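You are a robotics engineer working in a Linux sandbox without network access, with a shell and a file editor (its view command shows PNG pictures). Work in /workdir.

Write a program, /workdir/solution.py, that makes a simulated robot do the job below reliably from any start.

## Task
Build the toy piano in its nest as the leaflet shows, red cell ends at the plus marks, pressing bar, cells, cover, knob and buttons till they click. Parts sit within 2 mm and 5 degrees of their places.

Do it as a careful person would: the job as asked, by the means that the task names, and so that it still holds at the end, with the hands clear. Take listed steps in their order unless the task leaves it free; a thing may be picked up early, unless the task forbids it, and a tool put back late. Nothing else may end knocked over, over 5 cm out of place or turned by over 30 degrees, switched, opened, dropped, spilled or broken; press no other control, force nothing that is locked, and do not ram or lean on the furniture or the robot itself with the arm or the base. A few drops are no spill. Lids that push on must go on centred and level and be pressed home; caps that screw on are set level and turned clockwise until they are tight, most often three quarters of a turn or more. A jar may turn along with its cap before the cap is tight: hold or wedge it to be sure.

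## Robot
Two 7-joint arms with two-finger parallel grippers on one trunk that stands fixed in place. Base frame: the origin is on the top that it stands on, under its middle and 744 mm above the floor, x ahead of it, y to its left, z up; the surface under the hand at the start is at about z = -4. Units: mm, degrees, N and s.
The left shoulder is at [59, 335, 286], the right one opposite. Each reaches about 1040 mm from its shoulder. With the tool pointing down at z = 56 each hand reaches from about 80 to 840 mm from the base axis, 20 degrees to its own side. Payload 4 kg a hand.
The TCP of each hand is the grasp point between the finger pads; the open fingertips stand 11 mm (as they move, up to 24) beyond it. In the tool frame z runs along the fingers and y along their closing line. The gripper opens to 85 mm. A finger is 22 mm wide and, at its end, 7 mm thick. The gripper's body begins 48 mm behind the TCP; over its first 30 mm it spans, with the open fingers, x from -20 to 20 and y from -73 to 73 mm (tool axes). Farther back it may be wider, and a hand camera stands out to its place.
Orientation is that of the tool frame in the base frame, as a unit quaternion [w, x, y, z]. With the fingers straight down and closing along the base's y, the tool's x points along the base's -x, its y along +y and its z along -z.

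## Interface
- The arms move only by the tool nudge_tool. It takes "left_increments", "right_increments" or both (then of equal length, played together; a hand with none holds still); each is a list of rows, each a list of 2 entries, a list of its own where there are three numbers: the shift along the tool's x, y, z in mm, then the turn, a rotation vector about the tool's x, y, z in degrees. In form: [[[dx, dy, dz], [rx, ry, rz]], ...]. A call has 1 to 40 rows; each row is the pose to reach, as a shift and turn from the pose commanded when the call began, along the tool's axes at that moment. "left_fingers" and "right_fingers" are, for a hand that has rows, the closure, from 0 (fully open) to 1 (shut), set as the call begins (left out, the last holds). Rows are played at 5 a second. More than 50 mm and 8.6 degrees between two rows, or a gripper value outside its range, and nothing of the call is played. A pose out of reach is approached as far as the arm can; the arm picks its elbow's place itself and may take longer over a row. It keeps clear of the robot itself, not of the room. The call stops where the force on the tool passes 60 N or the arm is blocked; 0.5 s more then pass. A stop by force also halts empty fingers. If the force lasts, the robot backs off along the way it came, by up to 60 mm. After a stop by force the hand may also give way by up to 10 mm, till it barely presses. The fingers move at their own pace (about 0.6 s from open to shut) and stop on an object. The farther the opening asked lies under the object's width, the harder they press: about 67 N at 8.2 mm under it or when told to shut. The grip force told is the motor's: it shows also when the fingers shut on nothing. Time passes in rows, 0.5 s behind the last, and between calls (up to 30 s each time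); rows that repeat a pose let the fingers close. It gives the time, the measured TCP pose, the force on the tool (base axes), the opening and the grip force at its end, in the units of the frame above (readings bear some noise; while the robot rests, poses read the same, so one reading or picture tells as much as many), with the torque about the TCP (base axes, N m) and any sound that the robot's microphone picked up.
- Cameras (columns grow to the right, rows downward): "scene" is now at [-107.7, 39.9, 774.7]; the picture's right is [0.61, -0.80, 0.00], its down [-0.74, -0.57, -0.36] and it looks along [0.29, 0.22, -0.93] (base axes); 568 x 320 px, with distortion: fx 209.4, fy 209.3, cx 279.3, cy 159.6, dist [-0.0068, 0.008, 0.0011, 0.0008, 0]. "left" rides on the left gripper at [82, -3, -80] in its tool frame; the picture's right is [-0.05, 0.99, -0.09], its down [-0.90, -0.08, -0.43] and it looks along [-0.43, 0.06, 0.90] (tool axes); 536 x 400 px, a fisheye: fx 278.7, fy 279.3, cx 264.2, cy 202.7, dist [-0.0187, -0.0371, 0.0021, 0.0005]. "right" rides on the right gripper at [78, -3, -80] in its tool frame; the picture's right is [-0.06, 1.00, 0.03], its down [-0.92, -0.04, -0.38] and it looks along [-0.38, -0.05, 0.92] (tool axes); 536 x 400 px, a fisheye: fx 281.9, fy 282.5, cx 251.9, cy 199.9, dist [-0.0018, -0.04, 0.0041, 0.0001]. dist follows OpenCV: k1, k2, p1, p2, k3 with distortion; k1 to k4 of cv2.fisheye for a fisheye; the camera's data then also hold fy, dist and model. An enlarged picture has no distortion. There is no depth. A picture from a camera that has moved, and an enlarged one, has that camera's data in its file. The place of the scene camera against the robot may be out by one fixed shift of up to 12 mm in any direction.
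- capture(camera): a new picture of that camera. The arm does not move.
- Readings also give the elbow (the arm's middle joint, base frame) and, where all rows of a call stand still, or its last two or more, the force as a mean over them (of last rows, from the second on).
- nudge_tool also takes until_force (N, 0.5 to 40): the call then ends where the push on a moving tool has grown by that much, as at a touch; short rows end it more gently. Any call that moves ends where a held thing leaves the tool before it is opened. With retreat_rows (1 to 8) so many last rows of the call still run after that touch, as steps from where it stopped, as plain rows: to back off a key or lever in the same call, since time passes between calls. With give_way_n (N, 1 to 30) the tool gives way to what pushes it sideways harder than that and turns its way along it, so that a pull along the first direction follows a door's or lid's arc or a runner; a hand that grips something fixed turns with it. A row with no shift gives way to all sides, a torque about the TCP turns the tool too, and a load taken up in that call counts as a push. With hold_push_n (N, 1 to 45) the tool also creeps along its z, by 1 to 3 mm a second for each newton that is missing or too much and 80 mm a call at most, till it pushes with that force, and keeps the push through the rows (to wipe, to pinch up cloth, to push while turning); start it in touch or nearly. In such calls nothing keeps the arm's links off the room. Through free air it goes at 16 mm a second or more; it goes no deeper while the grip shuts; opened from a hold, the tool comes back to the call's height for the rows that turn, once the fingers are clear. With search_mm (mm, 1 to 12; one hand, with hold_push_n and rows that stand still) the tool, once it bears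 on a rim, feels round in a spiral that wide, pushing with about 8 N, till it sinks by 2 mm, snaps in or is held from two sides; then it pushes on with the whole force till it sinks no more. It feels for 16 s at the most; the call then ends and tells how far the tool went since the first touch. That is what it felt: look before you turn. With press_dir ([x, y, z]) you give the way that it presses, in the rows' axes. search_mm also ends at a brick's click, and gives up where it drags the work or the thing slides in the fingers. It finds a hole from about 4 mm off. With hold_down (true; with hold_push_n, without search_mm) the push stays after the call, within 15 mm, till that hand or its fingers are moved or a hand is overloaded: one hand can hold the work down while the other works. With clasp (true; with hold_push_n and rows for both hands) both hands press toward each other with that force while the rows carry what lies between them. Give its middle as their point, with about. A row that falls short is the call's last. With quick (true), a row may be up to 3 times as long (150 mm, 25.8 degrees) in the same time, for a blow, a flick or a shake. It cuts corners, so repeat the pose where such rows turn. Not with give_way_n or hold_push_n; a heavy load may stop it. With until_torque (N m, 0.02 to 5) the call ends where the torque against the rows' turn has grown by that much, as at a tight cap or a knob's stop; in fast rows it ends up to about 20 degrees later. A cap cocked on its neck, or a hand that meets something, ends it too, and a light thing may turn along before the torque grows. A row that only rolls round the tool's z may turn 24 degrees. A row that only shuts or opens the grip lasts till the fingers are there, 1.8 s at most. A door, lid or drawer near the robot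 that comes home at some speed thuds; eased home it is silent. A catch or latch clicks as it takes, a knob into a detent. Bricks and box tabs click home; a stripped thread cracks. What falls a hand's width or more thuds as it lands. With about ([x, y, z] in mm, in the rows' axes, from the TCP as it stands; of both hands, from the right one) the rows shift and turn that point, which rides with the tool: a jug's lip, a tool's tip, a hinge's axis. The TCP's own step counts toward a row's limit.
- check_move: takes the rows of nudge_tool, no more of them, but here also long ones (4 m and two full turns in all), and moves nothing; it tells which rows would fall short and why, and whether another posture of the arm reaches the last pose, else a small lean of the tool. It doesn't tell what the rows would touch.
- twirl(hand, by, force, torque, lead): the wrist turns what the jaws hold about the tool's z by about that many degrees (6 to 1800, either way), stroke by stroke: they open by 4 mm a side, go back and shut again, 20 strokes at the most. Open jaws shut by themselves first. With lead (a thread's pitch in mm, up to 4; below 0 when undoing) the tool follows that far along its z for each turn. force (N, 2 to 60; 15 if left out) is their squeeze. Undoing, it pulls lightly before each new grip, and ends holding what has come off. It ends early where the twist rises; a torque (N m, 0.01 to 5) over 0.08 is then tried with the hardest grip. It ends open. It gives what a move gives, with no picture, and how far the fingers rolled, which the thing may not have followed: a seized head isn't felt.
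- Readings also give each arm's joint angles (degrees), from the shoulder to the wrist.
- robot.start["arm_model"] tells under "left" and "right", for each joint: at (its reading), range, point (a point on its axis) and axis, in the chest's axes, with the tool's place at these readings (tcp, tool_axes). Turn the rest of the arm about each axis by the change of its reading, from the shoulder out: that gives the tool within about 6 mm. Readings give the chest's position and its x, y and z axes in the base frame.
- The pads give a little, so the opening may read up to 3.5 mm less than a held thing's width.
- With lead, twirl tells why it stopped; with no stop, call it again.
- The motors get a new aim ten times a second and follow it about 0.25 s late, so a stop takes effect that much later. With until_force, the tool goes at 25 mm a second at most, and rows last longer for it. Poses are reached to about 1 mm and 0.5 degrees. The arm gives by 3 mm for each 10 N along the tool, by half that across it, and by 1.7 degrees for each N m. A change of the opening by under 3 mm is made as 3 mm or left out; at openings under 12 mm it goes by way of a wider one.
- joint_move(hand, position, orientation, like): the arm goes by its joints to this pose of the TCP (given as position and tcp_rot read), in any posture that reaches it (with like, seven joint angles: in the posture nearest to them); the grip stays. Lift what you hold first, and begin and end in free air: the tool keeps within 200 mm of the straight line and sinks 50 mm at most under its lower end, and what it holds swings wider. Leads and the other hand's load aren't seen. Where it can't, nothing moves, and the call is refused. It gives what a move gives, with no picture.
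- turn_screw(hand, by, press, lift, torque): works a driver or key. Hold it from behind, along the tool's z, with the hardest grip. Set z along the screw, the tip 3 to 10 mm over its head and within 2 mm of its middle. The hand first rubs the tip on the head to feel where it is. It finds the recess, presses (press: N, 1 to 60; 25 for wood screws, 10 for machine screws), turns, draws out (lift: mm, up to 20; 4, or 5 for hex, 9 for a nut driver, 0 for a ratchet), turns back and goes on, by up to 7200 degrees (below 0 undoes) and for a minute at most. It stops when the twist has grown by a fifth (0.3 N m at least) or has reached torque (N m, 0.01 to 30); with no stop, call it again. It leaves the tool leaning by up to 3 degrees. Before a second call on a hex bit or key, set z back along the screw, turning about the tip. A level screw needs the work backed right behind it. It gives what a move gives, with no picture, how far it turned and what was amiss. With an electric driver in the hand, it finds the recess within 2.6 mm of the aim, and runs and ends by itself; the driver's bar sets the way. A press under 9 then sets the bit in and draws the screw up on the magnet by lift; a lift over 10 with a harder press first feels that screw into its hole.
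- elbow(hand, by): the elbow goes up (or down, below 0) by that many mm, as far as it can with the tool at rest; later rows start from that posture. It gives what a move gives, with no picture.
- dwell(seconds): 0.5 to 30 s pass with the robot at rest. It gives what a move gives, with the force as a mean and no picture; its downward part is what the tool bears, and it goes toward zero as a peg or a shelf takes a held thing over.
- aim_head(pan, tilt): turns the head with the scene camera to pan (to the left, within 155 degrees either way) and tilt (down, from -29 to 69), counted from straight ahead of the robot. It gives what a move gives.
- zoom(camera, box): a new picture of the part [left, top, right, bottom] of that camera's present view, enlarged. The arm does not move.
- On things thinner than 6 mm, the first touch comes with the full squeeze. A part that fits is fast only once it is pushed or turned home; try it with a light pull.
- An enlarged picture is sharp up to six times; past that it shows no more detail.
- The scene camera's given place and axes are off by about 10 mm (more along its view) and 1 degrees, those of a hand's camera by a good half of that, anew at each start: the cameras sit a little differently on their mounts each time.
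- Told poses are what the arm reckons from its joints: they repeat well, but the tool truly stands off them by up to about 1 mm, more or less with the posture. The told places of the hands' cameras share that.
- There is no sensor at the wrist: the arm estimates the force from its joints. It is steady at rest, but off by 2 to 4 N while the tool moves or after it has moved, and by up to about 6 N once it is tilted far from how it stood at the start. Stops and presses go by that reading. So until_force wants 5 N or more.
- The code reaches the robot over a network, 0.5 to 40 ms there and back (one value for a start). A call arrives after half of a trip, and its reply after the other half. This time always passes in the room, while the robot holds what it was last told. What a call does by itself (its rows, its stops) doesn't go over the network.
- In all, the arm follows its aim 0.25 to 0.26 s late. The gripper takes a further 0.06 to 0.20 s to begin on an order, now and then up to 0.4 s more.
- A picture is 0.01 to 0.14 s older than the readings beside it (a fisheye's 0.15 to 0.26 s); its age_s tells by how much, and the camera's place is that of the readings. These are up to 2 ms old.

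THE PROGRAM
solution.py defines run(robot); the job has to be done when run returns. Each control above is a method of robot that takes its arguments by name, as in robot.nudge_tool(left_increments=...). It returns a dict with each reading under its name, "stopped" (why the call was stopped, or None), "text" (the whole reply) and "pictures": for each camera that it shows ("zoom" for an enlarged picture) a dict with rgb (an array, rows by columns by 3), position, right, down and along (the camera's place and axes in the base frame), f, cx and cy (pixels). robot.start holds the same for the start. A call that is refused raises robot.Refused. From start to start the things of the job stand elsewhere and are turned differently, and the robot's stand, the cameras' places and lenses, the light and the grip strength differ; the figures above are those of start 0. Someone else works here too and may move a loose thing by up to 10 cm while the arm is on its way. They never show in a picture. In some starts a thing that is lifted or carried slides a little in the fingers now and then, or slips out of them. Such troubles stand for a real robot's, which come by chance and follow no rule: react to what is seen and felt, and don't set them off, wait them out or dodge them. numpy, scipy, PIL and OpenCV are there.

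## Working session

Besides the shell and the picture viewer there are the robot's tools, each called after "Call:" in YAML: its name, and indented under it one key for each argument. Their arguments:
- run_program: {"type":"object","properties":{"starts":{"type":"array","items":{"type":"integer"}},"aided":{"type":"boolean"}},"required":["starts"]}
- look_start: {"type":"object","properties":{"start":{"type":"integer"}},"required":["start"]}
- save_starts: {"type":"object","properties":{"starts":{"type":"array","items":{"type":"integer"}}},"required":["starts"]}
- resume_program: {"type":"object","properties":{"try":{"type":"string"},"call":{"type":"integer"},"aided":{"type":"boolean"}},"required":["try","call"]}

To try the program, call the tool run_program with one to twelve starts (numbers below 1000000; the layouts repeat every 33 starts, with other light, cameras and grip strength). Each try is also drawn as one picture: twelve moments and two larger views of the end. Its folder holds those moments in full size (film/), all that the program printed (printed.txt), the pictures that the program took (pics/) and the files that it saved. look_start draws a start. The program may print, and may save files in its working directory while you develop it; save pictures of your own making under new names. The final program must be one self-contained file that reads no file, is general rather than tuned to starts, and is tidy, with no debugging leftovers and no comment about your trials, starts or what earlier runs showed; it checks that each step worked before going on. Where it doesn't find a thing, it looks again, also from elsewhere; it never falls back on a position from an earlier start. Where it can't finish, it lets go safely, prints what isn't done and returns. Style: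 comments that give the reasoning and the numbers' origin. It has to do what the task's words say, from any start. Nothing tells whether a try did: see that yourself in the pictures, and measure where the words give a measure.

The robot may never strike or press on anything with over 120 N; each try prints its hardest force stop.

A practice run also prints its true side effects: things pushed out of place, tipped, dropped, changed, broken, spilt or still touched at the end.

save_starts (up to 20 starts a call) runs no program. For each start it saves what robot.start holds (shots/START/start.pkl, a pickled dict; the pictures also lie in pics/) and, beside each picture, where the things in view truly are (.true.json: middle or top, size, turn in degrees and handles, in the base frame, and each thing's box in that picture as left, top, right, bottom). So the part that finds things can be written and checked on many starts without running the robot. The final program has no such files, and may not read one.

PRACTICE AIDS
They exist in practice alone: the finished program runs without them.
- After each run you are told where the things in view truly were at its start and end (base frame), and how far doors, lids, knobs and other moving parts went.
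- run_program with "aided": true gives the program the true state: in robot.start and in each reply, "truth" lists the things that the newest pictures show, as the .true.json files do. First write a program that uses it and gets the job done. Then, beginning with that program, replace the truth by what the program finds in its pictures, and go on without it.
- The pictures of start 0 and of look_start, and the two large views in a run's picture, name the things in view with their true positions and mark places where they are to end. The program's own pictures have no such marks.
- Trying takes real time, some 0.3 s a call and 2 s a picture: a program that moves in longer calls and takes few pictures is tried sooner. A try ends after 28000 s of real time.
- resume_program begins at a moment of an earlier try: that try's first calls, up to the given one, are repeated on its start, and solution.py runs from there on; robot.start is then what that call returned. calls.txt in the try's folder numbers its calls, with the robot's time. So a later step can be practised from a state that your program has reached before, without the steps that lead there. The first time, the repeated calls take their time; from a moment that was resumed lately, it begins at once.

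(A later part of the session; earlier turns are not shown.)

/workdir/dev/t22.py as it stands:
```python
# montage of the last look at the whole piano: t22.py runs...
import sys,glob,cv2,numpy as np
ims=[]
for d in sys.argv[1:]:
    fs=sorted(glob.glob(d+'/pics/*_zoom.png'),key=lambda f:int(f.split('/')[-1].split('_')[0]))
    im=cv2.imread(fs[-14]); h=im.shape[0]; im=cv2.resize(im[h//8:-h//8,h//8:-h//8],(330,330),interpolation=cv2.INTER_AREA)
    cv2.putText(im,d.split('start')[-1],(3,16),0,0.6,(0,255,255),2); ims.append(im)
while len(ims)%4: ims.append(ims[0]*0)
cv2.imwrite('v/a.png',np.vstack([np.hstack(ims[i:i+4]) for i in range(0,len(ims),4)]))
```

Call:
run_program:
  starts: [343,344,345,346,347,348,349,350,351,352,353,354]

```text
start 343: the program ran to its end; ended at 1196 s after 692 calls; force stops 0; side effects: none; picture: runs/087_start343/film.png
truly, at the start (base frame, mm): contact board middle [456.0, 446.0, 13.0], turned -91.0 degrees; dome strip middle [511.0, 440.0, 14.0], turned -98.0 degrees; red piano key middle [354.0, 868.0, 9.0], turned -107.0 degrees; orange piano key middle [634.0, 708.0, 5.0], turned 11.0 degrees; yellow piano key middle [507.0, 812.0, 9.0], turned 26.0 degrees; green piano key middle [362.0, 689.0, 9.0], turned 56.0 degrees; teal piano key middle [176.0, 702.0, 5.0], turned 141.0 degrees; blue piano key middle [320.0, 799.0, 9.0], turned -94.0 degrees; purple piano key middle [484.0, 952.0, 5.0], turned 110.0 degrees; pink piano key middle [473.0, 665.0, 9.0], turned -88.0 degrees; large speaker middle [472.0, 168.0, 11.0], turned 32.0 degrees; key bar middle [544.0, 439.0, 16.0], turned 80.0 degrees; dry cell middle [392.0, 174.0, 11.0], turned -38.0 degrees; dry cell middle [369.0, 140.0, 15.0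], turned -106.0 degrees; dry cell middle [371.0, 20.0, 11.0], turned -14.0 degrees; piano cover middle [84.0, 164.0, 21.0], turned -163.0 degrees
truly, at the end (base frame, mm): contact board middle [272.0, 473.0, 12.0], turned 82.0 degrees; dome strip middle [272.0, 472.0, 17.0], turned 82.0 degrees; red piano key middle [312.0, 563.0, 28.0], turned -98.0 degrees; orange piano key middle [309.0, 536.0, 28.0], turned -98.0 degrees; yellow piano key middle [305.0, 509.0, 28.0], turned -98.0 degrees; green piano key middle [302.0, 482.0, 28.0], turned -98.0 degrees; teal piano key middle [297.0, 455.0, 28.0], turned -98.0 degrees; blue piano key middle [293.0, 428.0, 28.0], turned -98.0 degrees; purple piano key middle [290.0, 401.0, 28.0], turned -98.0 degrees; pink piano key middle [286.0, 374.0, 28.0], turned -98.0 degrees; large speaker middle [392.0, 549.0, 15.0], turned 39.0 degrees; key bar middle [342.0, 463.0, 38.0], turned -98.0 degrees; dry cell middle [372.0, 388.0, 20.0], turned -98.0 degrees; dry cell middle [379.0, 440.0, 20.0], turned -98.0 degrees; dry cell middle [386.0, 492.0, 20.0], turned -98.0 degrees; piano cover middle [361.0, 460.0, 47.0], turned -98.0 degrees
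pink key: it is not where it was thought to be
The piano is built.

start 344: the program ran to its end; ended at 1204 s after 679 calls; force stops 0; side effects: none; picture: runs/087_start344/film.png
truly, at the start (base frame, mm): contact board middle [434.0, 30.0, 12.0], turned 85.0 degrees; dome strip middle [484.0, 24.0, 13.0], turned -91.0 degrees; red piano key middle [425.0, 419.0, 8.0], turned -80.0 degrees; orange piano key middle [412.0, 463.0, 8.0], turned -102.0 degrees; yellow piano key middle [286.0, 344.0, 8.0], turned 76.0 degrees; green piano key middle [280.0, 477.0, 8.0], turned 99.0 degrees; teal piano key middle [287.0, 417.0, 8.0], turned -88.0 degrees; blue piano key middle [86.0, 189.0, 4.0], turned -45.0 degrees; purple piano key middle [326.0, 281.0, 8.0], turned -95.0 degrees; pink piano key middle [593.0, 304.0, 4.0], turned -133.0 degrees; large speaker middle [547.0, -239.0, 4.0], turned 63.0 degrees; key bar middle [549.0, 19.0, 10.0], turned 93.0 degrees; dry cell middle [417.0, -177.0, 10.0], turned 58.0 degrees; dry cell middle [346.0, -321.0, 10.0], turned 177.0 degrees; dry cell middle [376.0, -403.0, 9.0], turned 65.0 degrees; piano cover middle [226.0, -233.0, 20.0], turned 81.0 degrees
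truly, at the end (base frame, mm): contact board middle [252.0, 52.0, 11.0], turned 87.0 degrees; dome strip middle [252.0, 52.0, 16.0], turned 87.0 degrees; red piano key middle [283.0, 145.0, 27.0], turned -93.0 degrees; orange piano key middle [282.0, 118.0, 27.0], turned -93.0 degrees; yellow piano key middle [281.0, 92.0, 27.0], turned -93.0 degrees; green piano key middle [280.0, 65.0, 27.0], turned -93.0 degrees; teal piano key middle [278.0, 37.0, 27.0], turned -93.0 degrees; blue piano key middle [277.0, 10.0, 27.0], turned -92.0 degrees; purple piano key middle [276.0, -17.0, 27.0], turned -93.0 degrees; pink piano key middle [274.0, -44.0, 27.0], turned -93.0 degrees; large speaker middle [364.0, 140.0, 14.0], turned -61.0 degrees; key bar middle [321.0, 49.0, 37.0], turned -93.0 degrees; dry cell middle [363.0, 82.0, 19.0], turned -93.0 degrees; dry cell middle [360.0, 30.0, 19.0], turned -92.0 degrees; dry cell middle [358.0, -23.0, 19.0], turned -92.0 degrees; piano cover middle [341.0, 48.0, 46.0], turned -93.0 degrees
The piano is built.

start 345: the program ran to its end; ended at 1140 s after 666 calls; force stops 0; side effects: none; picture: runs/087_start345/film.png
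truly, at the start (base frame, mm): contact board middle [474.0, 182.0, 11.0], turned 82.0 degrees; dome strip middle [525.0, 175.0, 12.0], turned -98.0 degrees; red piano key middle [195.0, 359.0, 3.0], turned -161.0 degrees; orange piano key middle [393.0, 614.0, 7.0], turned -98.0 degrees; yellow piano key middle [357.0, 547.0, 7.0], turned -97.0 degrees; green piano key middle [479.0, 403.0, 7.0], turned 50.0 degrees; teal piano key middle [491.0, 557.0, 7.0], turned -131.0 degrees; blue piano key middle [447.0, 502.0, 7.0], turned 93.0 degrees; purple piano key middle [416.0, 736.0, 3.0], turned 98.0 degrees; pink piano key middle [247.0, 733.0, 3.0], turned 110.0 degrees; large speaker middle [499.0, -348.0, 3.0], turned 139.0 degrees; key bar middle [583.0, 159.0, 14.0], turned 78.0 degrees; dry cell middle [469.0, -2.0, 10.0], turned -130.0 degrees; dry cell middle [408.0, -136.0, 10.0], turned -117.0 degrees; dry cell middle [354.0, -244.0, 9.0], turned -111.0 degrees; piano cover middle [197.0, -79.0, 20.0], turned -96.0 degrees
truly, at the end (base frame, mm): contact board middle [283.0, 208.0, 10.0], turned 82.0 degrees; dome strip middle [283.0, 209.0, 17.0], turned -98.0 degrees; red piano key middle [325.0, 305.0, 28.0], turned -98.0 degrees; orange piano key middle [321.0, 276.0, 28.0], turned -98.0 degrees; yellow piano key middle [318.0, 247.0, 28.0], turned -98.0 degrees; green piano key middle [313.0, 219.0, 28.0], turned -98.0 degrees; teal piano key middle [310.0, 189.0, 28.0], turned -97.0 degrees; blue piano key middle [305.0, 161.0, 28.0], turned -98.0 degrees; purple piano key middle [302.0, 132.0, 28.0], turned -98.0 degrees; pink piano key middle [298.0, 104.0, 28.0], turned -98.0 degrees; key bar middle [357.0, 198.0, 38.0], turned 82.0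 degrees; dry cell middle [389.0, 119.0, 19.0], turned -97.0 degrees; piano cover middle [377.0, 195.0, 47.0], turned -98.0 degrees; volume knob middle [372.0, 98.0, 55.0], turned -159.0 degrees; red tune button middle [349.0, 241.0, 55.0], turned -138.0 degrees; yellow tune button middle [343.0, 200.0, 55.0], turned 125.0 degrees
The piano is built.

start 346: the program ran to its end; ended at 3191 s after 1496 calls; force stops 0; side effects: none; picture: runs/087_start346/film.png
truly, at the start (base frame, mm): contact board middle [335.0, 426.0, 9.0], turned -85.0 degrees; dome strip middle [381.0, 431.0, 10.0], turned -79.0 degrees; red piano key middle [124.0, 644.0, 5.0], turned -62.0 degrees; orange piano key middle [190.0, 797.0, 5.0], turned 56.0 degrees; yellow piano key middle [426.0, 805.0, 1.0], turned 7.0 degrees; green piano key middle [237.0, 715.0, 5.0], turned 122.0 degrees; teal piano key middle [55.0, 808.0, 5.0], turned -89.0 degrees; blue piano key middle [175.0, 905.0, 5.0], turned -55.0 degrees; purple piano key middle [115.0, 693.0, 5.0], turned -71.0 degrees; pink piano key middle [66.0, 734.0, 5.0], turned 119.0 degrees; large speaker middle [445.0, 10.0, 5.0], turned 54.0 degrees; key bar middle [426.0, 440.0, 12.0], turned -79.0 degrees; dry cell middle [252.0, 228.0, 2.0], turned 82.0 degrees; dry cell middle [273.0, 111.0, 2.0], turned -73.0 degrees; dry cell middle [395.0, 48.0, 11.0], turned -73.0 degrees; piano cover middle [139.0, 81.0, 17.0], turned -74.0 degrees
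truly, at the end (base frame, mm): contact board middle [148.0, 403.0, 13.0], turned -77.0 degrees; dome strip middle [148.0, 403.0, 18.0], turned -77.0 degrees; red piano key middle [153.0, 499.0, 33.0], turned -76.0 degrees; orange piano key middle [159.0, 473.0, 32.0], turned -77.0 degrees; yellow piano key middle [165.0, 447.0, 31.0], turned -76.0 degrees; green piano key middle [171.0, 422.0, 30.0], turned -76.0 degrees; teal piano key middle [177.0, 396.0, 29.0], turned -76.0 degrees; blue piano key middle [182.0, 370.0, 27.0], turned -77.0 degrees; purple piano key middle [188.0, 344.0, 26.0], turned -76.0 degrees; pink piano key middle [194.0, 318.0, 25.0], turned -76.0 degrees; large speaker middle [230.0, 515.0, 20.0], turned -70.0 degrees; key bar middle [214.0, 418.0, 39.0], turned 103.0 degrees; dry cell middle [267.0, 360.0, 18.0], turned -77.0 degrees; dry cell middle [256.0, 410.0, 20.0], turned -77.0 degrees; dry cell middle [245.0, 460.0, 23.0], turned -77.0 degrees; piano cover middle [233.0, 422.0, 47.0], turned -77.0 degrees
red key: it does not lie as it was seen
pink key: it is not where it was thought to be
pink key: it is not where it was thought to be
pink key: it is not where it was thought to be
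yellow button: it jams above its seat
yellow button: it jams above its seat
yellow button: it jams above its seat
yellow button: it jams above its seat
yellow button: it jams above its seat
yellow button: it jams above its seat
yellow button: it jams above its seat
yellow button: it jams above its seat
yellow button: it jams above its seat
yellow button: it jams above its seat
yellow button: it jams above its seat
yellow button: it jams above its seat
yellow button: it jams above its seat
yellow button: it jams above its seat
Stopped, as the yellow button could not be fitted. Not fitted: yellow button, green button.

start 347: the program ran to its end; ended at 736 s after 305 calls; force stops 0; side effects: none; picture: runs/087_start347/film.png
truly, at the start (base frame, mm): contact board middle [436.0, -183.0, 9.0], turned 96.0 degrees; dome strip middle [487.0, -171.0, 10.0], turned -81.0 degrees; red piano key middle [380.0, 159.0, 5.0], turned -84.0 degrees; orange piano key middle [216.0, 179.0, 5.0], turned 12.0 degrees; yellow piano key middle [559.0, 137.0, 1.0], turned -162.0 degrees; green piano key middle [421.0, 58.0, 5.0], turned -171.0 degrees; teal piano key middle [344.0, 237.0, 5.0], turned -77.0 degrees; blue piano key middle [294.0, 309.0, 1.0], turned 116.0 degrees; purple piano key middle [232.0, 18.0, 5.0], turned 99.0 degrees; pink piano key middle [238.0, 72.0, 5.0], turned 91.0 degrees; large speaker middle [684.0, -473.0, 1.0], turned -34.0 degrees; key bar middle [536.0, -172.0, 12.0], turned -89.0 degrees; dry cell middle [484.0, -350.0, 8.0], turned -100.0 degrees; dry cell middle [487.0, -471.0, 8.0], turned -92.0 degrees; dry cell middle [469.0, -542.0, 8.0], turned 98.0 degrees; piano cover middle [284.0, -498.0, 18.0],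 turned -80.0 degrees
truly, at the end (base frame, mm): contact board middle [262.0, -191.0, 10.0], turned -81.0 degrees; dome strip middle [487.0, -171.0, 10.0], turned -81.0 degrees; red piano key middle [380.0, 159.0, 5.0], turned -84.0 degrees; orange piano key middle [216.0, 179.0, 5.0], turned 12.0 degrees; yellow piano key middle [559.0, 137.0, 1.0], turned -162.0 degrees; green piano key middle [421.0, 58.0, 5.0], turned -171.0 degrees; teal piano key middle [344.0, 237.0, 5.0], turned -77.0 degrees; blue piano key middle [294.0, 309.0, 1.0], turned 116.0 degrees; purple piano key middle [232.0, 18.0, 5.0], turned 99.0 degrees; pink piano key middle [238.0, 72.0, 5.0], turned 91.0 degrees; large speaker middle [684.0, -473.0, 1.0], turned -34.0 degrees; key bar middle [536.0, -172.0, 12.0], turned -89.0 degrees; dry cell middle [484.0, -350.0, 8.0], turned -100.0 degrees; dry cell middle [487.0, -471.0, 8.0], turned -92.0 degrees; dry cell middle [469.0, -542.0, 8.0], turned 98.0 degrees; piano cover middle [284.0, -498.0, 18.0], turned -80.0 degrees
contact board: it slipped out of the fingers
contact board: the fingers closed to 19.1 mm with 1 N on a part 22.4 mm wide
contact board: the fingers closed to 19.5 mm with 1 N on a part 22.4 mm wide
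contact board: the fingers closed to 19.1 mm with 1 N on a part 22.4 mm wide
contact board: the fingers closed to 19.5 mm with 0 N on a part 22.4 mm wide
contact board: the fingers closed to 19.5 mm with 0 N on a part 22.4 mm wide
contact board: the fingers closed to 21.4 mm with 0 N on a part 22.4 mm wide
contact board: the fingers closed to 18.7 mm with 1 N on a part 22.4 mm wide
contact board: the fingers closed to 19.5 mm with 1 N on a part 22.4 mm wide
contact board: the fingers closed to 18.7 mm with 0 N on a part 22.4 mm wide
contact board: the fingers closed to 19.1 mm with 1 N on a part 22.4 mm wide
contact board: the fingers closed to 19.9 mm with 1 N on a part 22.4 mm wide
contact board: the fingers closed to 19.5 mm with 0 N on a part 22.4 mm wide
contact board: the fingers closed to 19.1 mm with 1 N on a part 22.4 mm wide
contact board: the fingers closed to 19.1 mm with 1 N on a part 22.4 mm wide
contact board: the fingers closed to 19.1 mm with 1 N on a part 22.4 mm wide
Stopped, as the contact board could not be fitted. Not fitted: contact board, dome strip, red key, orange key, yellow key, green key, teal key, blue key, purple key, pink key, key bar, speaker, cell 1, cell 2, cell 3, cover, purple knob, red button, yellow button, green button.

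start 348: the program ran to its end; ended at 1582 s after 739 calls; force stops 0; side effects: none; picture: runs/087_start348/film.png
truly, at the start (base frame, mm): contact board middle [502.0, 357.0, 9.0], turned 77.0 degrees; dome strip middle [551.0, 344.0, 10.0], turned -104.0 degrees; red piano key middle [742.0, 579.0, 2.0], turned 164.0 degrees; orange piano key middle [158.0, 423.0, 2.0], turned -43.0 degrees; yellow piano key middle [357.0, 692.0, 6.0], turned 168.0 degrees; green piano key middle [529.0, 586.0, 6.0], turned 90.0 degrees; teal piano key middle [510.0, 674.0, 6.0], turned -129.0 degrees; blue piano key middle [254.0, 705.0, 2.0], turned 144.0 degrees; purple piano key middle [544.0, 755.0, 6.0], turned 101.0 degrees; pink piano key middle [422.0, 776.0, 6.0], turned 102.0 degrees; large speaker middle [539.0, 83.0, 1.0], turned 57.0 degrees; key bar middle [592.0, 315.0, 12.0], turned 72.0 degrees; dry cell middle [360.0, 107.0, 11.0], turned 76.0 degrees; dry cell middle [372.0, 62.0, 8.0], turned -10.0 degrees; dry cell middle [321.0, -52.0, 11.0], turned 76.0 degrees; piano cover middle [187.0, 100.0, 17.0], turned 59.0 degrees
truly, at the end (base frame, mm): contact board middle [320.0, 403.0, 8.0], turned -104.0 degrees; dome strip middle [320.0, 403.0, 13.0], turned 76.0 degrees; red piano key middle [367.0, 485.0, 24.0], turned -104.0 degrees; orange piano key middle [361.0, 460.0, 24.0], turned -104.0 degrees; yellow piano key middle [354.0, 434.0, 24.0], turned -104.0 degrees; green piano key middle [348.0, 409.0, 24.0], turned -104.0 degrees; teal piano key middle [341.0, 384.0, 24.0], turned -104.0 degrees; blue piano key middle [335.0, 358.0, 24.0], turned -104.0 degrees; purple piano key middle [328.0, 333.0, 24.0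], turned -104.0 degrees; pink piano key middle [322.0, 308.0, 24.0], turned -104.0 degrees; large speaker middle [441.0, 464.0, 12.0], turned -139.0 degrees; key bar middle [384.0, 386.0, 33.0], turned 76.0 degrees; dry cell middle [430.0, 409.0, 17.0], turned -103.0 degrees; dry cell middle [417.0, 361.0, 16.0], turned -104.0 degrees; dry cell middle [422.0, 309.0, 12.0], turned -101.0 degrees; piano cover middle [107.0, 158.0, 17.0], turned 58.0 degrees
cell 3: it slipped out of the fingers
cell 3: the fingers met something beside it
cell 3: the fingers met something beside it
cell 3: the fingers met something beside it
cell 3: the fingers met something beside it
cell 3: the fingers met something beside it
cell 3: the fingers met something beside it
cell 3: the fingers met something beside it
cell 3: the fingers met something beside it
cell 3: the fingers met something beside it
cell 3: the fingers met something beside it
cell 3: the fingers met something beside it
cell 3: the fingers met something beside it
cell 3: the fingers met something beside it
cell 3: the fingers met something beside it
cell 3: the fingers met something beside it
Stopped, as the cell 3 could not be fitted. Not fitted: cell 3, cover, purple knob, red button, yellow button, green button.

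start 349: the program ran to its end; ended at 1284 s after 727 calls; force stops 0; side effects: none; picture: runs/087_start349/film.png
truly, at the start (base frame, mm): contact board middle [461.0, 250.0, 12.0], turned 94.0 degrees; dome strip middle [508.0, 246.0, 13.0], turned -93.0 degrees; red piano key middle [334.0, 659.0, 8.0], turned -89.0 degrees; orange piano key middle [410.0, 741.0, 4.0], turned -114.0 degrees; yellow piano key middle [431.0, 528.0, 8.0], turned 29.0 degrees; green piano key middle [416.0, 446.0, 8.0], turned 75.0 degrees; teal piano key middle [636.0, 621.0, 4.0], turned -116.0 degrees; blue piano key middle [473.0, 616.0, 8.0], turned 22.0 degrees; purple piano key middle [331.0, 584.0, 8.0], turned -109.0 degrees; pink piano key middle [301.0, 520.0, 8.0], turned -112.0 degrees; large speaker middle [413.0, -164.0, 10.0], turned -173.0 degrees; key bar middle [556.0, 253.0, 15.0], turned 85.0 degrees; dry cell middle [324.0, -38.0, 5.0], turned -126.0 degrees; dry cell middle [407.0, -53.0, 10.0], turned -167.0 degrees; dry cell middle [332.0, -208.0, 5.0], turned -40.0 degrees; piano cover middle [206.0, -19.0, 20.0], turned -81.0 degrees
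truly, at the end (base frame, mm): contact board middle [280.0, 275.0, 11.0], turned 85.0 degrees; dome strip middle [280.0, 275.0, 16.0], turned -95.0 degrees; red piano key middle [314.0, 365.0, 27.0], turned -95.0 degrees; orange piano key middle [311.0, 338.0, 27.0], turned -95.0 degrees; yellow piano key middle [310.0, 312.0, 27.0], turned -95.0 degrees; green piano key middle [307.0, 285.0, 27.0], turned -95.0 degrees; teal piano key middle [304.0, 259.0, 27.0], turned -95.0 degrees; blue piano key middle [302.0, 233.0, 27.0], turned -96.0 degrees; purple piano key middle [300.0, 206.0, 27.0], turned -96.0 degrees; pink piano key middle [297.0, 179.0, 27.0], turned -96.0 degrees; large speaker middle [393.0, 356.0, 14.0], turned -12.0 degrees; key bar middle [347.0, 268.0, 37.0], turned -95.0 degrees; dry cell middle [380.0, 196.0, 19.0], turned -95.0 degrees; dry cell middle [385.0, 247.0, 19.0], turned -95.0 degrees; dry cell middle [389.0, 299.0, 19.0], turned -95.0 degrees; piano cover middle [366.0, 266.0, 45.0], turned -95.0 degrees
cell 2: it slipped out of the fingers
The piano is built.

start 350: the program ran to its end; ended at 1080 s after 644 calls; force stops 0; side effects: none; picture: runs/087_start350/film.png
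truly, at the start (base frame, mm): contact board middle [536.0, 343.0, 12.0], turned 74.0 degrees; dome strip middle [581.0, 335.0, 14.0], turned -103.0 degrees; red piano key middle [478.0, 746.0, 9.0], turned 18.0 degrees; orange piano key middle [606.0, 656.0, 9.0], turned -89.0 degrees; yellow piano key middle [541.0, 554.0, 9.0], turned 59.0 degrees; green piano key middle [413.0, 633.0, 9.0], turned 115.0 degrees; teal piano key middle [564.0, 826.0, 5.0], turned -103.0 degrees; blue piano key middle [267.0, 713.0, 5.0], turned 10.0 degrees; purple piano key middle [724.0, 592.0, 5.0], turned 85.0 degrees; pink piano key middle [421.0, 576.0, 9.0], turned 78.0 degrees; large speaker middle [605.0, 31.0, 5.0], turned 39.0 degrees; key bar middle [627.0, 333.0, 16.0], turned -102.0 degrees; dry cell middle [340.0, 131.0, 6.0], turned 78.0 degrees; dry cell middle [418.0, 44.0, 16.0], turned 77.0 degrees; dry cell middle [333.0, -116.0, 5.0], turned -39.0 degrees; piano cover middle [235.0, 75.0, 23.0], turned -92.0 degrees
truly, at the end (base frame, mm): contact board middle [341.0, 388.0, 18.0], turned 77.0 degrees; dome strip middle [341.0, 388.0, 23.0], turned 77.0 degrees; red piano key middle [392.0, 482.0, 31.0], turned -103.0 degrees; orange piano key middle [386.0, 453.0, 32.0], turned -103.0 degrees; yellow piano key middle [379.0, 425.0, 33.0], turned -103.0 degrees; green piano key middle [372.0, 396.0, 35.0], turned -103.0 degrees; teal piano key middle [366.0, 368.0, 36.0], turned -103.0 degrees; blue piano key middle [359.0, 339.0, 37.0], turned -103.0 degrees; purple piano key middle [353.0, 311.0, 38.0], turned -103.0 degrees; pink piano key middle [346.0, 282.0, 39.0], turned -103.0 degrees; large speaker middle [477.0, 459.0, 17.0], turned -125.0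 degrees; key bar middle [415.0, 372.0, 46.0], turned 77.0 degrees; dry cell middle [439.0, 288.0, 29.0], turned -103.0 degrees; dry cell middle [465.0, 398.0, 25.0], turned -103.0 degrees; dry cell middle [452.0, 343.0, 27.0], turned -104.0 degrees; piano cover middle [435.0, 367.0, 55.0], turned -103.0 degrees
All parts are fitted, but these do not look right: pink key, purple knob.

start 351: the program ran to its end; ended at 1302 s after 716 calls; force stops 0; side effects: none; picture: runs/087_start351/film.png
truly, at the start (base frame, mm): contact board middle [461.0, 130.0, 7.0], turned 81.0 degrees; dome strip middle [512.0, 128.0, 8.0], turned -96.0 degrees; red piano key middle [644.0, 442.0, 0.0], turned -170.0 degrees; orange piano key middle [359.0, 474.0, 3.0], turned -5.0 degrees; yellow piano key middle [594.0, 638.0, 0.0], turned -56.0 degrees; green piano key middle [533.0, 516.0, 3.0], turned 59.0 degrees; teal piano key middle [359.0, 346.0, 3.0], turned -111.0 degrees; blue piano key middle [691.0, 349.0, 0.0], turned -105.0 degrees; purple piano key middle [482.0, 375.0, 3.0], turned 104.0 degrees; pink piano key middle [189.0, 438.0, 0.0], turned -34.0 degrees; large speaker middle [427.0, -249.0, 5.0], turned 4.0 degrees; key bar middle [563.0, 105.0, 10.0], turned 88.0 degrees; dry cell middle [308.0, -72.0, 0.0], turned -94.0 degrees; dry cell middle [381.0, -187.0, 10.0], turned -100.0 degrees; dry cell middle [340.0, -357.0, 0.0], turned 145.0 degrees; piano cover middle [162.0, -142.0, 17.0], turned -100.0 degrees
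truly, at the end (base frame, mm): contact board middle [276.0, 146.0, 7.0], turned 83.0 degrees; dome strip middle [276.0, 146.0, 13.0], turned -97.0 degrees; red piano key middle [316.0, 242.0, 24.0], turned -97.0 degrees; orange piano key middle [313.0, 213.0, 24.0], turned -97.0 degrees; yellow piano key middle [309.0, 185.0, 24.0], turned -97.0 degrees; green piano key middle [306.0, 156.0, 24.0], turned -97.0 degrees; teal piano key middle [302.0, 128.0, 24.0], turned -97.0 degrees; blue piano key middle [298.0, 100.0, 24.0], turned -97.0 degrees; purple piano key middle [296.0, 71.0, 24.0], turned -97.0 degrees; pink piano key middle [292.0, 43.0, 24.0], turned -97.0 degrees; large speaker middle [400.0, 230.0, 10.0], turned -3.0 degrees; key bar middle [349.0, 137.0, 34.0], turned -97.0 degrees; dry cell middle [382.0, 58.0, 15.0], turned -97.0 degrees; dry cell middle [395.0, 168.0, 15.0], turned -96.0 degrees; piano cover middle [369.0, 134.0, 43.0], turned -97.0 degrees; volume knob middle [366.0, 38.0, 51.0], turned -164.0 degrees
cell 3: it does not lie as it was seen
cell 3: it is not where it was thought to be
red button: it slipped out of the fingers
The piano is built.

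start 352: the program ran to its end; ended at 1192 s after 688 calls; force stops 0; side effects: none; picture: runs/087_start352/film.png
truly, at the start (base frame, mm): contact board middle [445.0, -68.0, 6.0], turned 88.0 degrees; dome strip middle [497.0, -67.0, 8.0], turned -91.0 degrees; red piano key middle [596.0, 240.0, -1.0], turned 64.0 degrees; orange piano key middle [473.0, 254.0, 3.0], turned 177.0 degrees; yellow piano key middle [340.0, 163.0, 3.0], turned -77.0 degrees; green piano key middle [295.0, 261.0, 3.0], turned 84.0 degrees; teal piano key middle [307.0, 323.0, 3.0], turned 91.0 degrees; blue piano key middle [422.0, 363.0, 3.0], turned -44.0 degrees; purple piano key middle [106.0, 142.0, -1.0], turned 27.0 degrees; pink piano key middle [398.0, 450.0, -1.0], turned 123.0 degrees; large speaker middle [643.0, -499.0, -2.0], turned 45.0 degrees; key bar middle [549.0, -68.0, 9.0], turned 80.0 degrees; dry cell middle [401.0, -286.0, 5.0], turned -176.0 degrees; dry cell middle [362.0, -367.0, 5.0], turned -164.0 degrees; dry cell middle [304.0, -430.0, -1.0], turned -16.0 degrees; piano cover middle [177.0, -373.0, 15.0], turned -93.0 degrees
truly, at the end (base frame, mm): contact board middle [255.0, -62.0, 5.0], turned -91.0 degrees; dome strip middle [255.0, -62.0, 11.0], turned 89.0 degrees; red piano key middle [285.0, 36.0, 22.0], turned -91.0 degrees; orange piano key middle [284.0, 8.0, 22.0], turned -91.0 degrees; yellow piano key middle [284.0, -21.0, 22.0], turned -91.0 degrees; green piano key middle [283.0, -48.0, 22.0], turned -92.0 degrees; teal piano key middle [283.0, -77.0, 22.0], turned -91.0 degrees; blue piano key middle [282.0, -105.0, 22.0], turned -91.0 degrees; purple piano key middle [281.0, -133.0, 22.0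], turned -91.0 degrees; pink piano key middle [281.0, -161.0, 22.0], turned -91.0 degrees; large speaker middle [368.0, 32.0, 9.0], turned 28.0 degrees; key bar middle [327.0, -64.0, 32.0], turned 89.0 degrees; dry cell middle [368.0, -83.0, 14.0], turned -91.0 degrees; dry cell middle [369.0, -28.0, 14.0], turned -91.0 degrees; dry cell middle [366.0, -137.0, 14.0], turned -91.0 degrees; piano cover middle [347.0, -64.0, 41.0], turned -91.0 degrees
purple key: it is not where it was thought to be
The piano is built.

start 353: the program ran to its end; ended at 1305 s after 724 calls; force stops 0; side effects: none; picture: runs/087_start353/film.png
truly, at the start (base frame, mm): contact board middle [406.0, 284.0, 12.0], turned -94.0 degrees; dome strip middle [461.0, 289.0, 14.0], turned -86.0 degrees; red piano key middle [163.0, 602.0, 8.0], turned 82.0 degrees; orange piano key middle [128.0, 197.0, 4.0], turned -153.0 degrees; yellow piano key middle [308.0, 667.0, 8.0], turned -86.0 degrees; green piano key middle [323.0, 546.0, 8.0], turned -31.0 degrees; teal piano key middle [163.0, 491.0, 8.0], turned -96.0 degrees; blue piano key middle [143.0, 684.0, 8.0], turned -101.0 degrees; purple piano key middle [305.0, 617.0, 8.0], turned 96.0 degrees; pink piano key middle [436.0, 579.0, 4.0], turned 19.0 degrees; large speaker middle [535.0, 13.0, 4.0], turned 68.0 degrees; key bar middle [509.0, 274.0, 15.0], turned 100.0 degrees; dry cell middle [382.0, 126.0, 5.0], turned 177.0 degrees; dry cell middle [411.0, -60.0, 11.0], turned -135.0 degrees; dry cell middle [313.0, -70.0, 5.0], turned -122.0 degrees; piano cover middle [165.0, -74.0, 21.0], turned -77.0 degrees
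truly, at the end (base frame, mm): contact board middle [219.0, 271.0, 11.0], turned -86.0 degrees; dome strip middle [219.0, 272.0, 17.0], turned -86.0 degrees; red piano key middle [239.0, 372.0, 28.0], turned -86.0 degrees; orange piano key middle [241.0, 344.0, 28.0], turned -86.0 degrees; yellow piano key middle [243.0, 316.0, 28.0], turned -86.0 degrees; green piano key middle [246.0, 288.0, 28.0], turned -86.0 degrees; teal piano key middle [248.0, 260.0, 28.0], turned -86.0 degrees; blue piano key middle [250.0, 231.0, 28.0], turned -86.0 degrees; purple piano key middle [252.0, 203.0, 28.0], turned -86.0 degrees; pink piano key middle [254.0, 176.0, 28.0], turned -86.0 degrees; large speaker middle [323.0, 376.0, 15.0], turned 118.0 degrees; key bar middle [291.0, 277.0, 38.0], turned 94.0 degrees; dry cell middle [337.0, 208.0, 19.0], turned -86.0 degrees; dry cell middle [329.0, 316.0, 20.0], turned -86.0 degrees; dry cell middle [333.0, 262.0, 20.0], turned -86.0 degrees; piano cover middle [311.0, 278.0, 47.0], turned -86.0 degrees
purple knob: it does not lie as it was seen
purple knob: it is not where it was thought to be
The piano is built.

start 354: the program ran to its end; ended at 3906 s after 1834 calls; force stops 0; side effects: none; picture: runs/087_start354/film.png
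truly, at the start (base frame, mm): contact board middle [391.0, -198.0, 13.0], turned 102.0 degrees; dome strip middle [443.0, -194.0, 14.0], turned -87.0 degrees; red piano key middle [388.0, 25.0, 10.0], turned -84.0 degrees; orange piano key middle [206.0, 148.0, 10.0], turned 127.0 degrees; yellow piano key middle [93.0, 124.0, 6.0], turned -160.0 degrees; green piano key middle [242.0, 67.0, 10.0], turned 112.0 degrees; teal piano key middle [544.0, 89.0, 6.0], turned 56.0 degrees; blue piano key middle [303.0, 223.0, 10.0], turned -106.0 degrees; purple piano key middle [210.0, 12.0, 10.0], turned -97.0 degrees; pink piano key middle [367.0, 148.0, 10.0], turned 67.0 degrees; large speaker middle [465.0, -384.0, 12.0], turned 60.0 degrees; key bar middle [497.0, -195.0, 17.0], turned 90.0 degrees; dry cell middle [354.0, -432.0, 16.0], turned -78.0 degrees; dry cell middle [373.0, -520.0, 16.0], turned -78.0 degrees; dry cell middle [344.0, -671.0, 6.0], turned -101.0 degrees; piano cover middle [94.0, -524.0, 23.0], turned 20.0 degrees
truly, at the end (base frame, mm): contact board middle [199.0, -206.0, 13.0], turned 92.0 degrees; dome strip middle [199.0, -205.0, 19.0], turned 92.0 degrees; red piano key middle [224.0, -104.0, 30.0], turned -88.0 degrees; orange piano key middle [225.0, -132.0, 30.0], turned -88.0 degrees; yellow piano key middle [226.0, -161.0, 30.0], turned -88.0 degrees; green piano key middle [227.0, -190.0, 30.0], turned -88.0 degrees; teal piano key middle [228.0, -218.0, 30.0], turned -87.0 degrees; blue piano key middle [229.0, -247.0, 30.0], turned -88.0 degrees; purple piano key middle [231.0, -276.0, 30.0], turned -87.0 degrees; pink piano key middle [232.0, -304.0, 30.0], turned -87.0 degrees; large speaker middle [309.0, -103.0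, 17.0], turned 19.0 degrees; key bar middle [273.0, -202.0, 41.0], turned 92.0 degrees; dry cell middle [402.0, -41.0, 25.0], turned -71.0 degrees; dry cell middle [313.0, -163.0, 22.0], turned -87.0 degrees; dry cell middle [316.0, -219.0, 21.0], turned -88.0 degrees; piano cover middle [94.0, -524.0, 23.0], turned 20.0 degrees
blue key: it does not lie as it was seen
cell 2: it slipped out of the fingers
cell 2: it is not where it was thought to be
cell 3: it is not where it was thought to be
cell 3: it is not where it was thought to be
cell 3: it is not where it was thought to be
cell 3: it is not where it was thought to be
cell 3: it is not where it was thought to be
cell 3: it is not where it was thought to be
cell 3: it is not where it was thought to be
cell 3: it is not where it was thought to be
cell 3: it is not where it was thought to be
cell 3: it is not where it was thought to be
cell 3: it is not where it was thought to be
cell 3: it is not where it was thought to be
cell 3: it is not where it was thought to be
cell 3: it is not where it was thought to be
cell 3: it is not where it was thought to be
cell 3: it is not where it was thought to be
Stopped, as the cell 3 could not be fitted. Not fitted: cell 3, cover, purple knob, red button, yellow button, green button.
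```

```bash
cd /workdir && cmp solution.py dev/final_v4.py && python dev/t22.py runs/087_*
```

```text
(no output)
```

View /workdir/v/a.png

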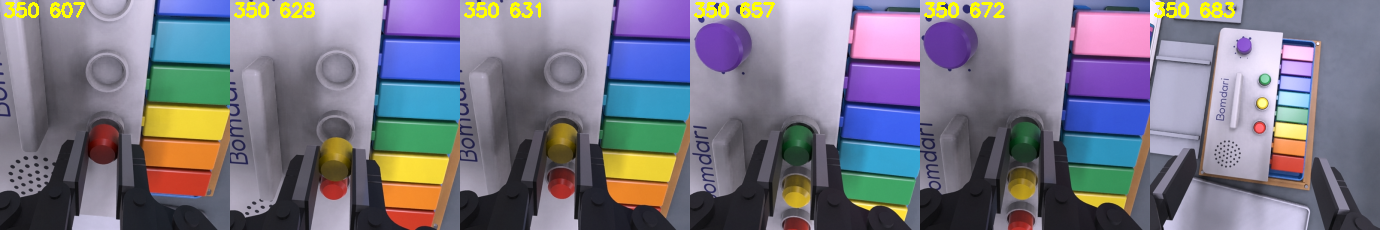

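```bash
cd /workdir; tail -105 runs/087_start350/calls.txt | head -92 | awk '{printf "%s:%.1f%s ", $1,$2-t,substr($4,1,1); t=$2}'; echo; python dev/p.py 6 230 087_start350:-33 -29 -27 -21 -15 -14; sed -n '/def holding/,/^$/p' src/f_arm.py
```

```text
540:933.2n 541:4.8n 542:0.0z 543:3.7n 544:2.7n 545:0.1z 546:1.5n 547:1.8n 548:1.3n 549:3.8n 550:3.5n 551:1.3n 552:0.0z 553:0.0z 554:1.8n 555:0.0z 556:0.1z 557:1.4n 558:1.9n 559:1.7n 560:1.7n 561:1.7n 562:1.5n 563:1.4n 564:4.8n 565:0.0z 566:4.1n 567:2.9n 568:0.0z 569:1.6n 570:1.7n 571:1.5n 572:3.8n 573:3.5n 574:1.3n 575:0.0z 576:0.1z 577:1.9n 578:0.0z 579:0.0z 580:1.5n 581:1.8n 582:1.7n 583:1.7n 584:1.7n 585:1.8n 586:1.7n 587:1.5n 588:1.2n 589:4.9n 590:0.0z 591:4.2n 592:2.7n 593:0.0z 594:1.8n 595:1.7n 596:1.5n 597:3.6n 598:3.4n 599:1.3n 600:0.0z 601:0.0z 602:2.0n 603:0.0z 604:0.0z 605:1.6n 606:1.5n 607:1.1n 608:1.1n 609:0.1z 610:0.0z 611:1.5n 612:1.3n 613:6.6n 614:0.0z 615:0.0z 616:1.9n 617:1.4n 618:0.0z 619:0.0z 620:1.6n 621:1.9n 622:1.7n 623:1.7n 624:1.7n 625:1.5n 626:1.3n 627:2.8n 628:1.4e 629:1.1n 630:0.1z 631:0.5z 
    def holding(self):
        """Empty fingers bear no force, unless they have shut on each other."""
        return self.read("grip_force") > 1 and self.opening > 0.6
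```

View /workdir/v/a.png

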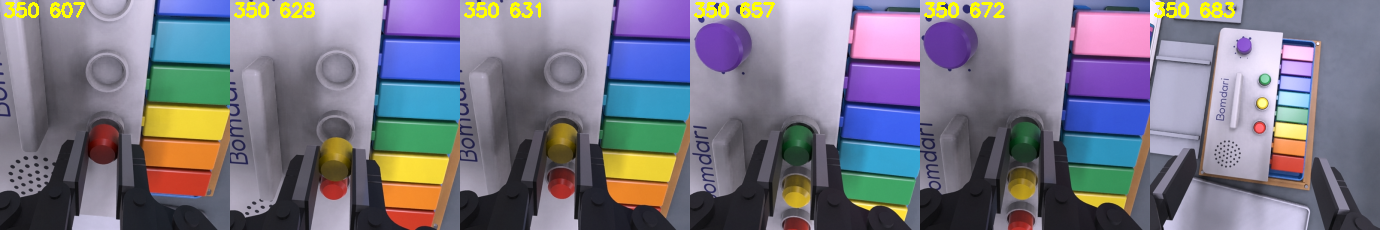

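```bash
cd /workdir; ls src; wc -l src/*; grep -n "def release" -A32 src/*.py; grep -n "def grip" -A22 src/*.py
```

```text
a_geom.py
b_shape.py
c_models.py
d_vision.py
e_detect.py
f_arm.py
g_setup.py
h_kit.py
i_find.py
j_plan.py
k_search.py
l_job.py
    98 src/a_geom.py
   191 src/b_shape.py
   228 src/c_models.py
   299 src/d_vision.py
    88 src/e_detect.py
   449 src/f_arm.py
   165 src/g_setup.py
   157 src/h_kit.py
   264 src/i_find.py
   295 src/j_plan.py
   162 src/k_search.py
   553 src/l_job.py
  2949 total
src/f_arm.py:336:    def release(self, spare):
src/f_arm.py-337-        """Opens by that much, and draws the fingers up along their pads. Openings under 12 mm would overshoot."""
src/f_arm.py-338-        self.load = None
src/f_arm.py-339-        self.ease()
src/f_arm.py-340-        # As a push ends, the hand rises by 1 mm, and fingers that are slow to open would pull the part out of its catch.
src/f_arm.py-341-        self.play([shift(Z * -1.5 * self.rig.clicked) @ self.aim] * 5, max(self.opening + spare, 12.5))
src/f_arm.py-342-        self.play(straight(self.aim, raised(self.aim, 28), 8))
src/f_arm.py-343-
src/f_arm.py-344-    def travel(self, T, opening=None):
src/f_arm.py-345-        """Goes to that pose, or as near above it as is clear of things, with the other arm out of the way."""
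src/f_arm.py-346-        self.other.park()
src/f_arm.py-347-        self.parked = False
src/f_arm.py-348-        self.fly(T, opening)
src/f_arm.py-349-
src/f_arm.py-350-    def fly(self, T, opening=None):
src/f_arm.py-351-        here, A, B = self.aim, self.aloft(self.aim), self.aloft(T)
src/f_arm.py-352-        if self.posture(B) is None:
src/f_arm.py-353-            raise Setback(f"out of the {self.side} hand's reach")
src/f_arm.py-354-        joints = self.posture(B)[0]
src/f_arm.py-355-        poses = straight(here, A, 25 if self.load is None else 12) + self.route(A, B, joints[6], opening) + [B] * 3
src/f_arm.py-356-        # At 22 rows a call, its whole turn stays under 180 degrees.
src/f_arm.py-357-        for part in np.array_split(np.array(poses), (len(poses) + 21) // 22):
src/f_arm.py-358-            reply = self.play(list(part), opening)
src/f_arm.py-359-            if reply["stopped"] or not self.near(part[-1]):
src/f_arm.py-360-                break
src/f_arm.py-361-            # The arm lets its elbow drift aside, and may wind its shoulder up to the stops that way.
src/f_arm.py-362-            if 40 < abs(self.read("joint angles")[2]) < 90:
src/f_arm.py-363-                with suppress(Setback):
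src/f_arm.py-364-                    self.rig.call("elbow", hand=self.side, by=200)
src/f_arm.py-365-                self.move(part[-1])
src/f_arm.py-366-        wound = np.abs(self.read("joint angles")[[0, 2, 4]]) > (155, 125, 150)
src/f_arm.py-367-        if not self.near(B) or wound.any():
src/f_arm.py-368-            if np.linalg.norm(self.read("ft_force")) > 20 or "leant on" in reply["text"]:
src/c_models.py:204:def gripper_shape(opening):
src/c_models.py-205-    """The pads (22 x 37.3 x 6.6 mm) with their edges, and rough solids for the rest, in the tool frame."""
src/c_models.py-206-    s = Shape(0.8)
src/c_models.py-207-    tip = fingertip(opening)
src/c_models.py-208-    for g in (-1, 1):
src/c_models.py-209-        def slab(half_x, y0, y1, z0, z1):
src/c_models.py-210-            a, b = sorted(g * (opening / 2 + y) for y in (y0, y1))
src/c_models.py-211-            s.box((-half_x, a, tip - z1), (half_x, b, tip - z0), edges=False)
src/c_models.py-212-
src/c_models.py-213-        slab(10.9, 0, 6.6, 0, 37.3)
src/c_models.py-214-        slab(8, 6.6, 13.2, 7.5, 45)
src/c_models.py-215-        slab(19, 1.5, 17, 40, 100)
src/c_models.py-216-        slab(14, 10, 42, 40, 100)
src/c_models.py-217-        face, seam, back = (g * (opening / 2 + y) for y in (0, 1.57, 6.6))
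src/c_models.py-218-        for x, y, n1, n2 in ((10.9, face, X, -g * Y), (10.9, seam, X, X), (10.9, back, X, g * Y),
src/c_models.py-219-                             (-10.9, face, -X, -g * Y)):
src/c_models.py-220-            s.line((x, y, tip - 37.3), (x, y, tip - 4), n1, n2)
src/c_models.py-221-        s.line((-7, face, tip), (7, face, tip), Z, -g * Y, step=0.5)
src/c_models.py-222-        s.line((-10.9, face, tip - 37.3), (10.9, face, tip - 37.3), -Z, -g * Y)
src/c_models.py-223-        s.line((10.9, face, tip - 37.3), (10.9, back, tip - 37.3), -Z, X, step=0.5)
src/c_models.py-224-    s.box((-20, -32, -100), (20, 32, -55), edges=False)
src/c_models.py-225-    s.box((-38, -45, -95), (38, 45, -75), edges=False)
src/c_models.py-226-    return s
--
src/f_arm.py:272:    def grip(self, opening):
src/f_arm.py-273-        self.play([self.aim] * 3, opening)
src/f_arm.py-274-
src/f_arm.py-275-    def close_on(self, width, squeeze):
src/f_arm.py-276-        self.grip(max(0.0, width - squeeze) if width > 12 else 0.0)
src/f_arm.py-277-        # The pads give, so the opening reads up to 3.5 mm low.
src/f_arm.py-278-        if not (self.read("grip_force") > 5 and max(width - 4.5, 0.6) < self.opening < width + 3):
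src/f_arm.py-279-            raise Setback(f"the fingers closed to {self.opening:.1f} mm with {self.read('grip_force'):.0f} N "
src/f_arm.py-280-                          f"on a part {width:.1f} mm wide")
src/f_arm.py-281-
src/f_arm.py-282-    def move(self, T, step=25, opening=None, **options):
src/f_arm.py-283-        """A straight move. The repeated rows let the arm come to rest before a picture, which is 0.26 s old."""
src/f_arm.py-284-        return self.play(straight(self.aim, T, step) + [T] * 2, opening, **options)
src/f_arm.py-285-
src/f_arm.py-286-    def feel(self, T, step=5):
src/f_arm.py-287-        """A slow move that ends at a touch; gives how far short it ended."""
src/f_arm.py-288-        if "out of reach" in self.move(T, step, until_force=8)["text"] and not self.near(T, 3):
src/f_arm.py-289-            raise Setback(f"the {self.side} hand fell short")
src/f_arm.py-290-        return gap(self.pose, T)[0]
src/f_arm.py-291-
src/f_arm.py-292-    def press(self, force, aside=0 * X, **options):
src/f_arm.py-293-        """Pushes straight down with that force, and moves the aim that far aside meanwhile."""
src/f_arm.py-294-        poses = [shift(aside * min(row / 3, 1)) @ self.aim for row in range(1, 7)]
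```

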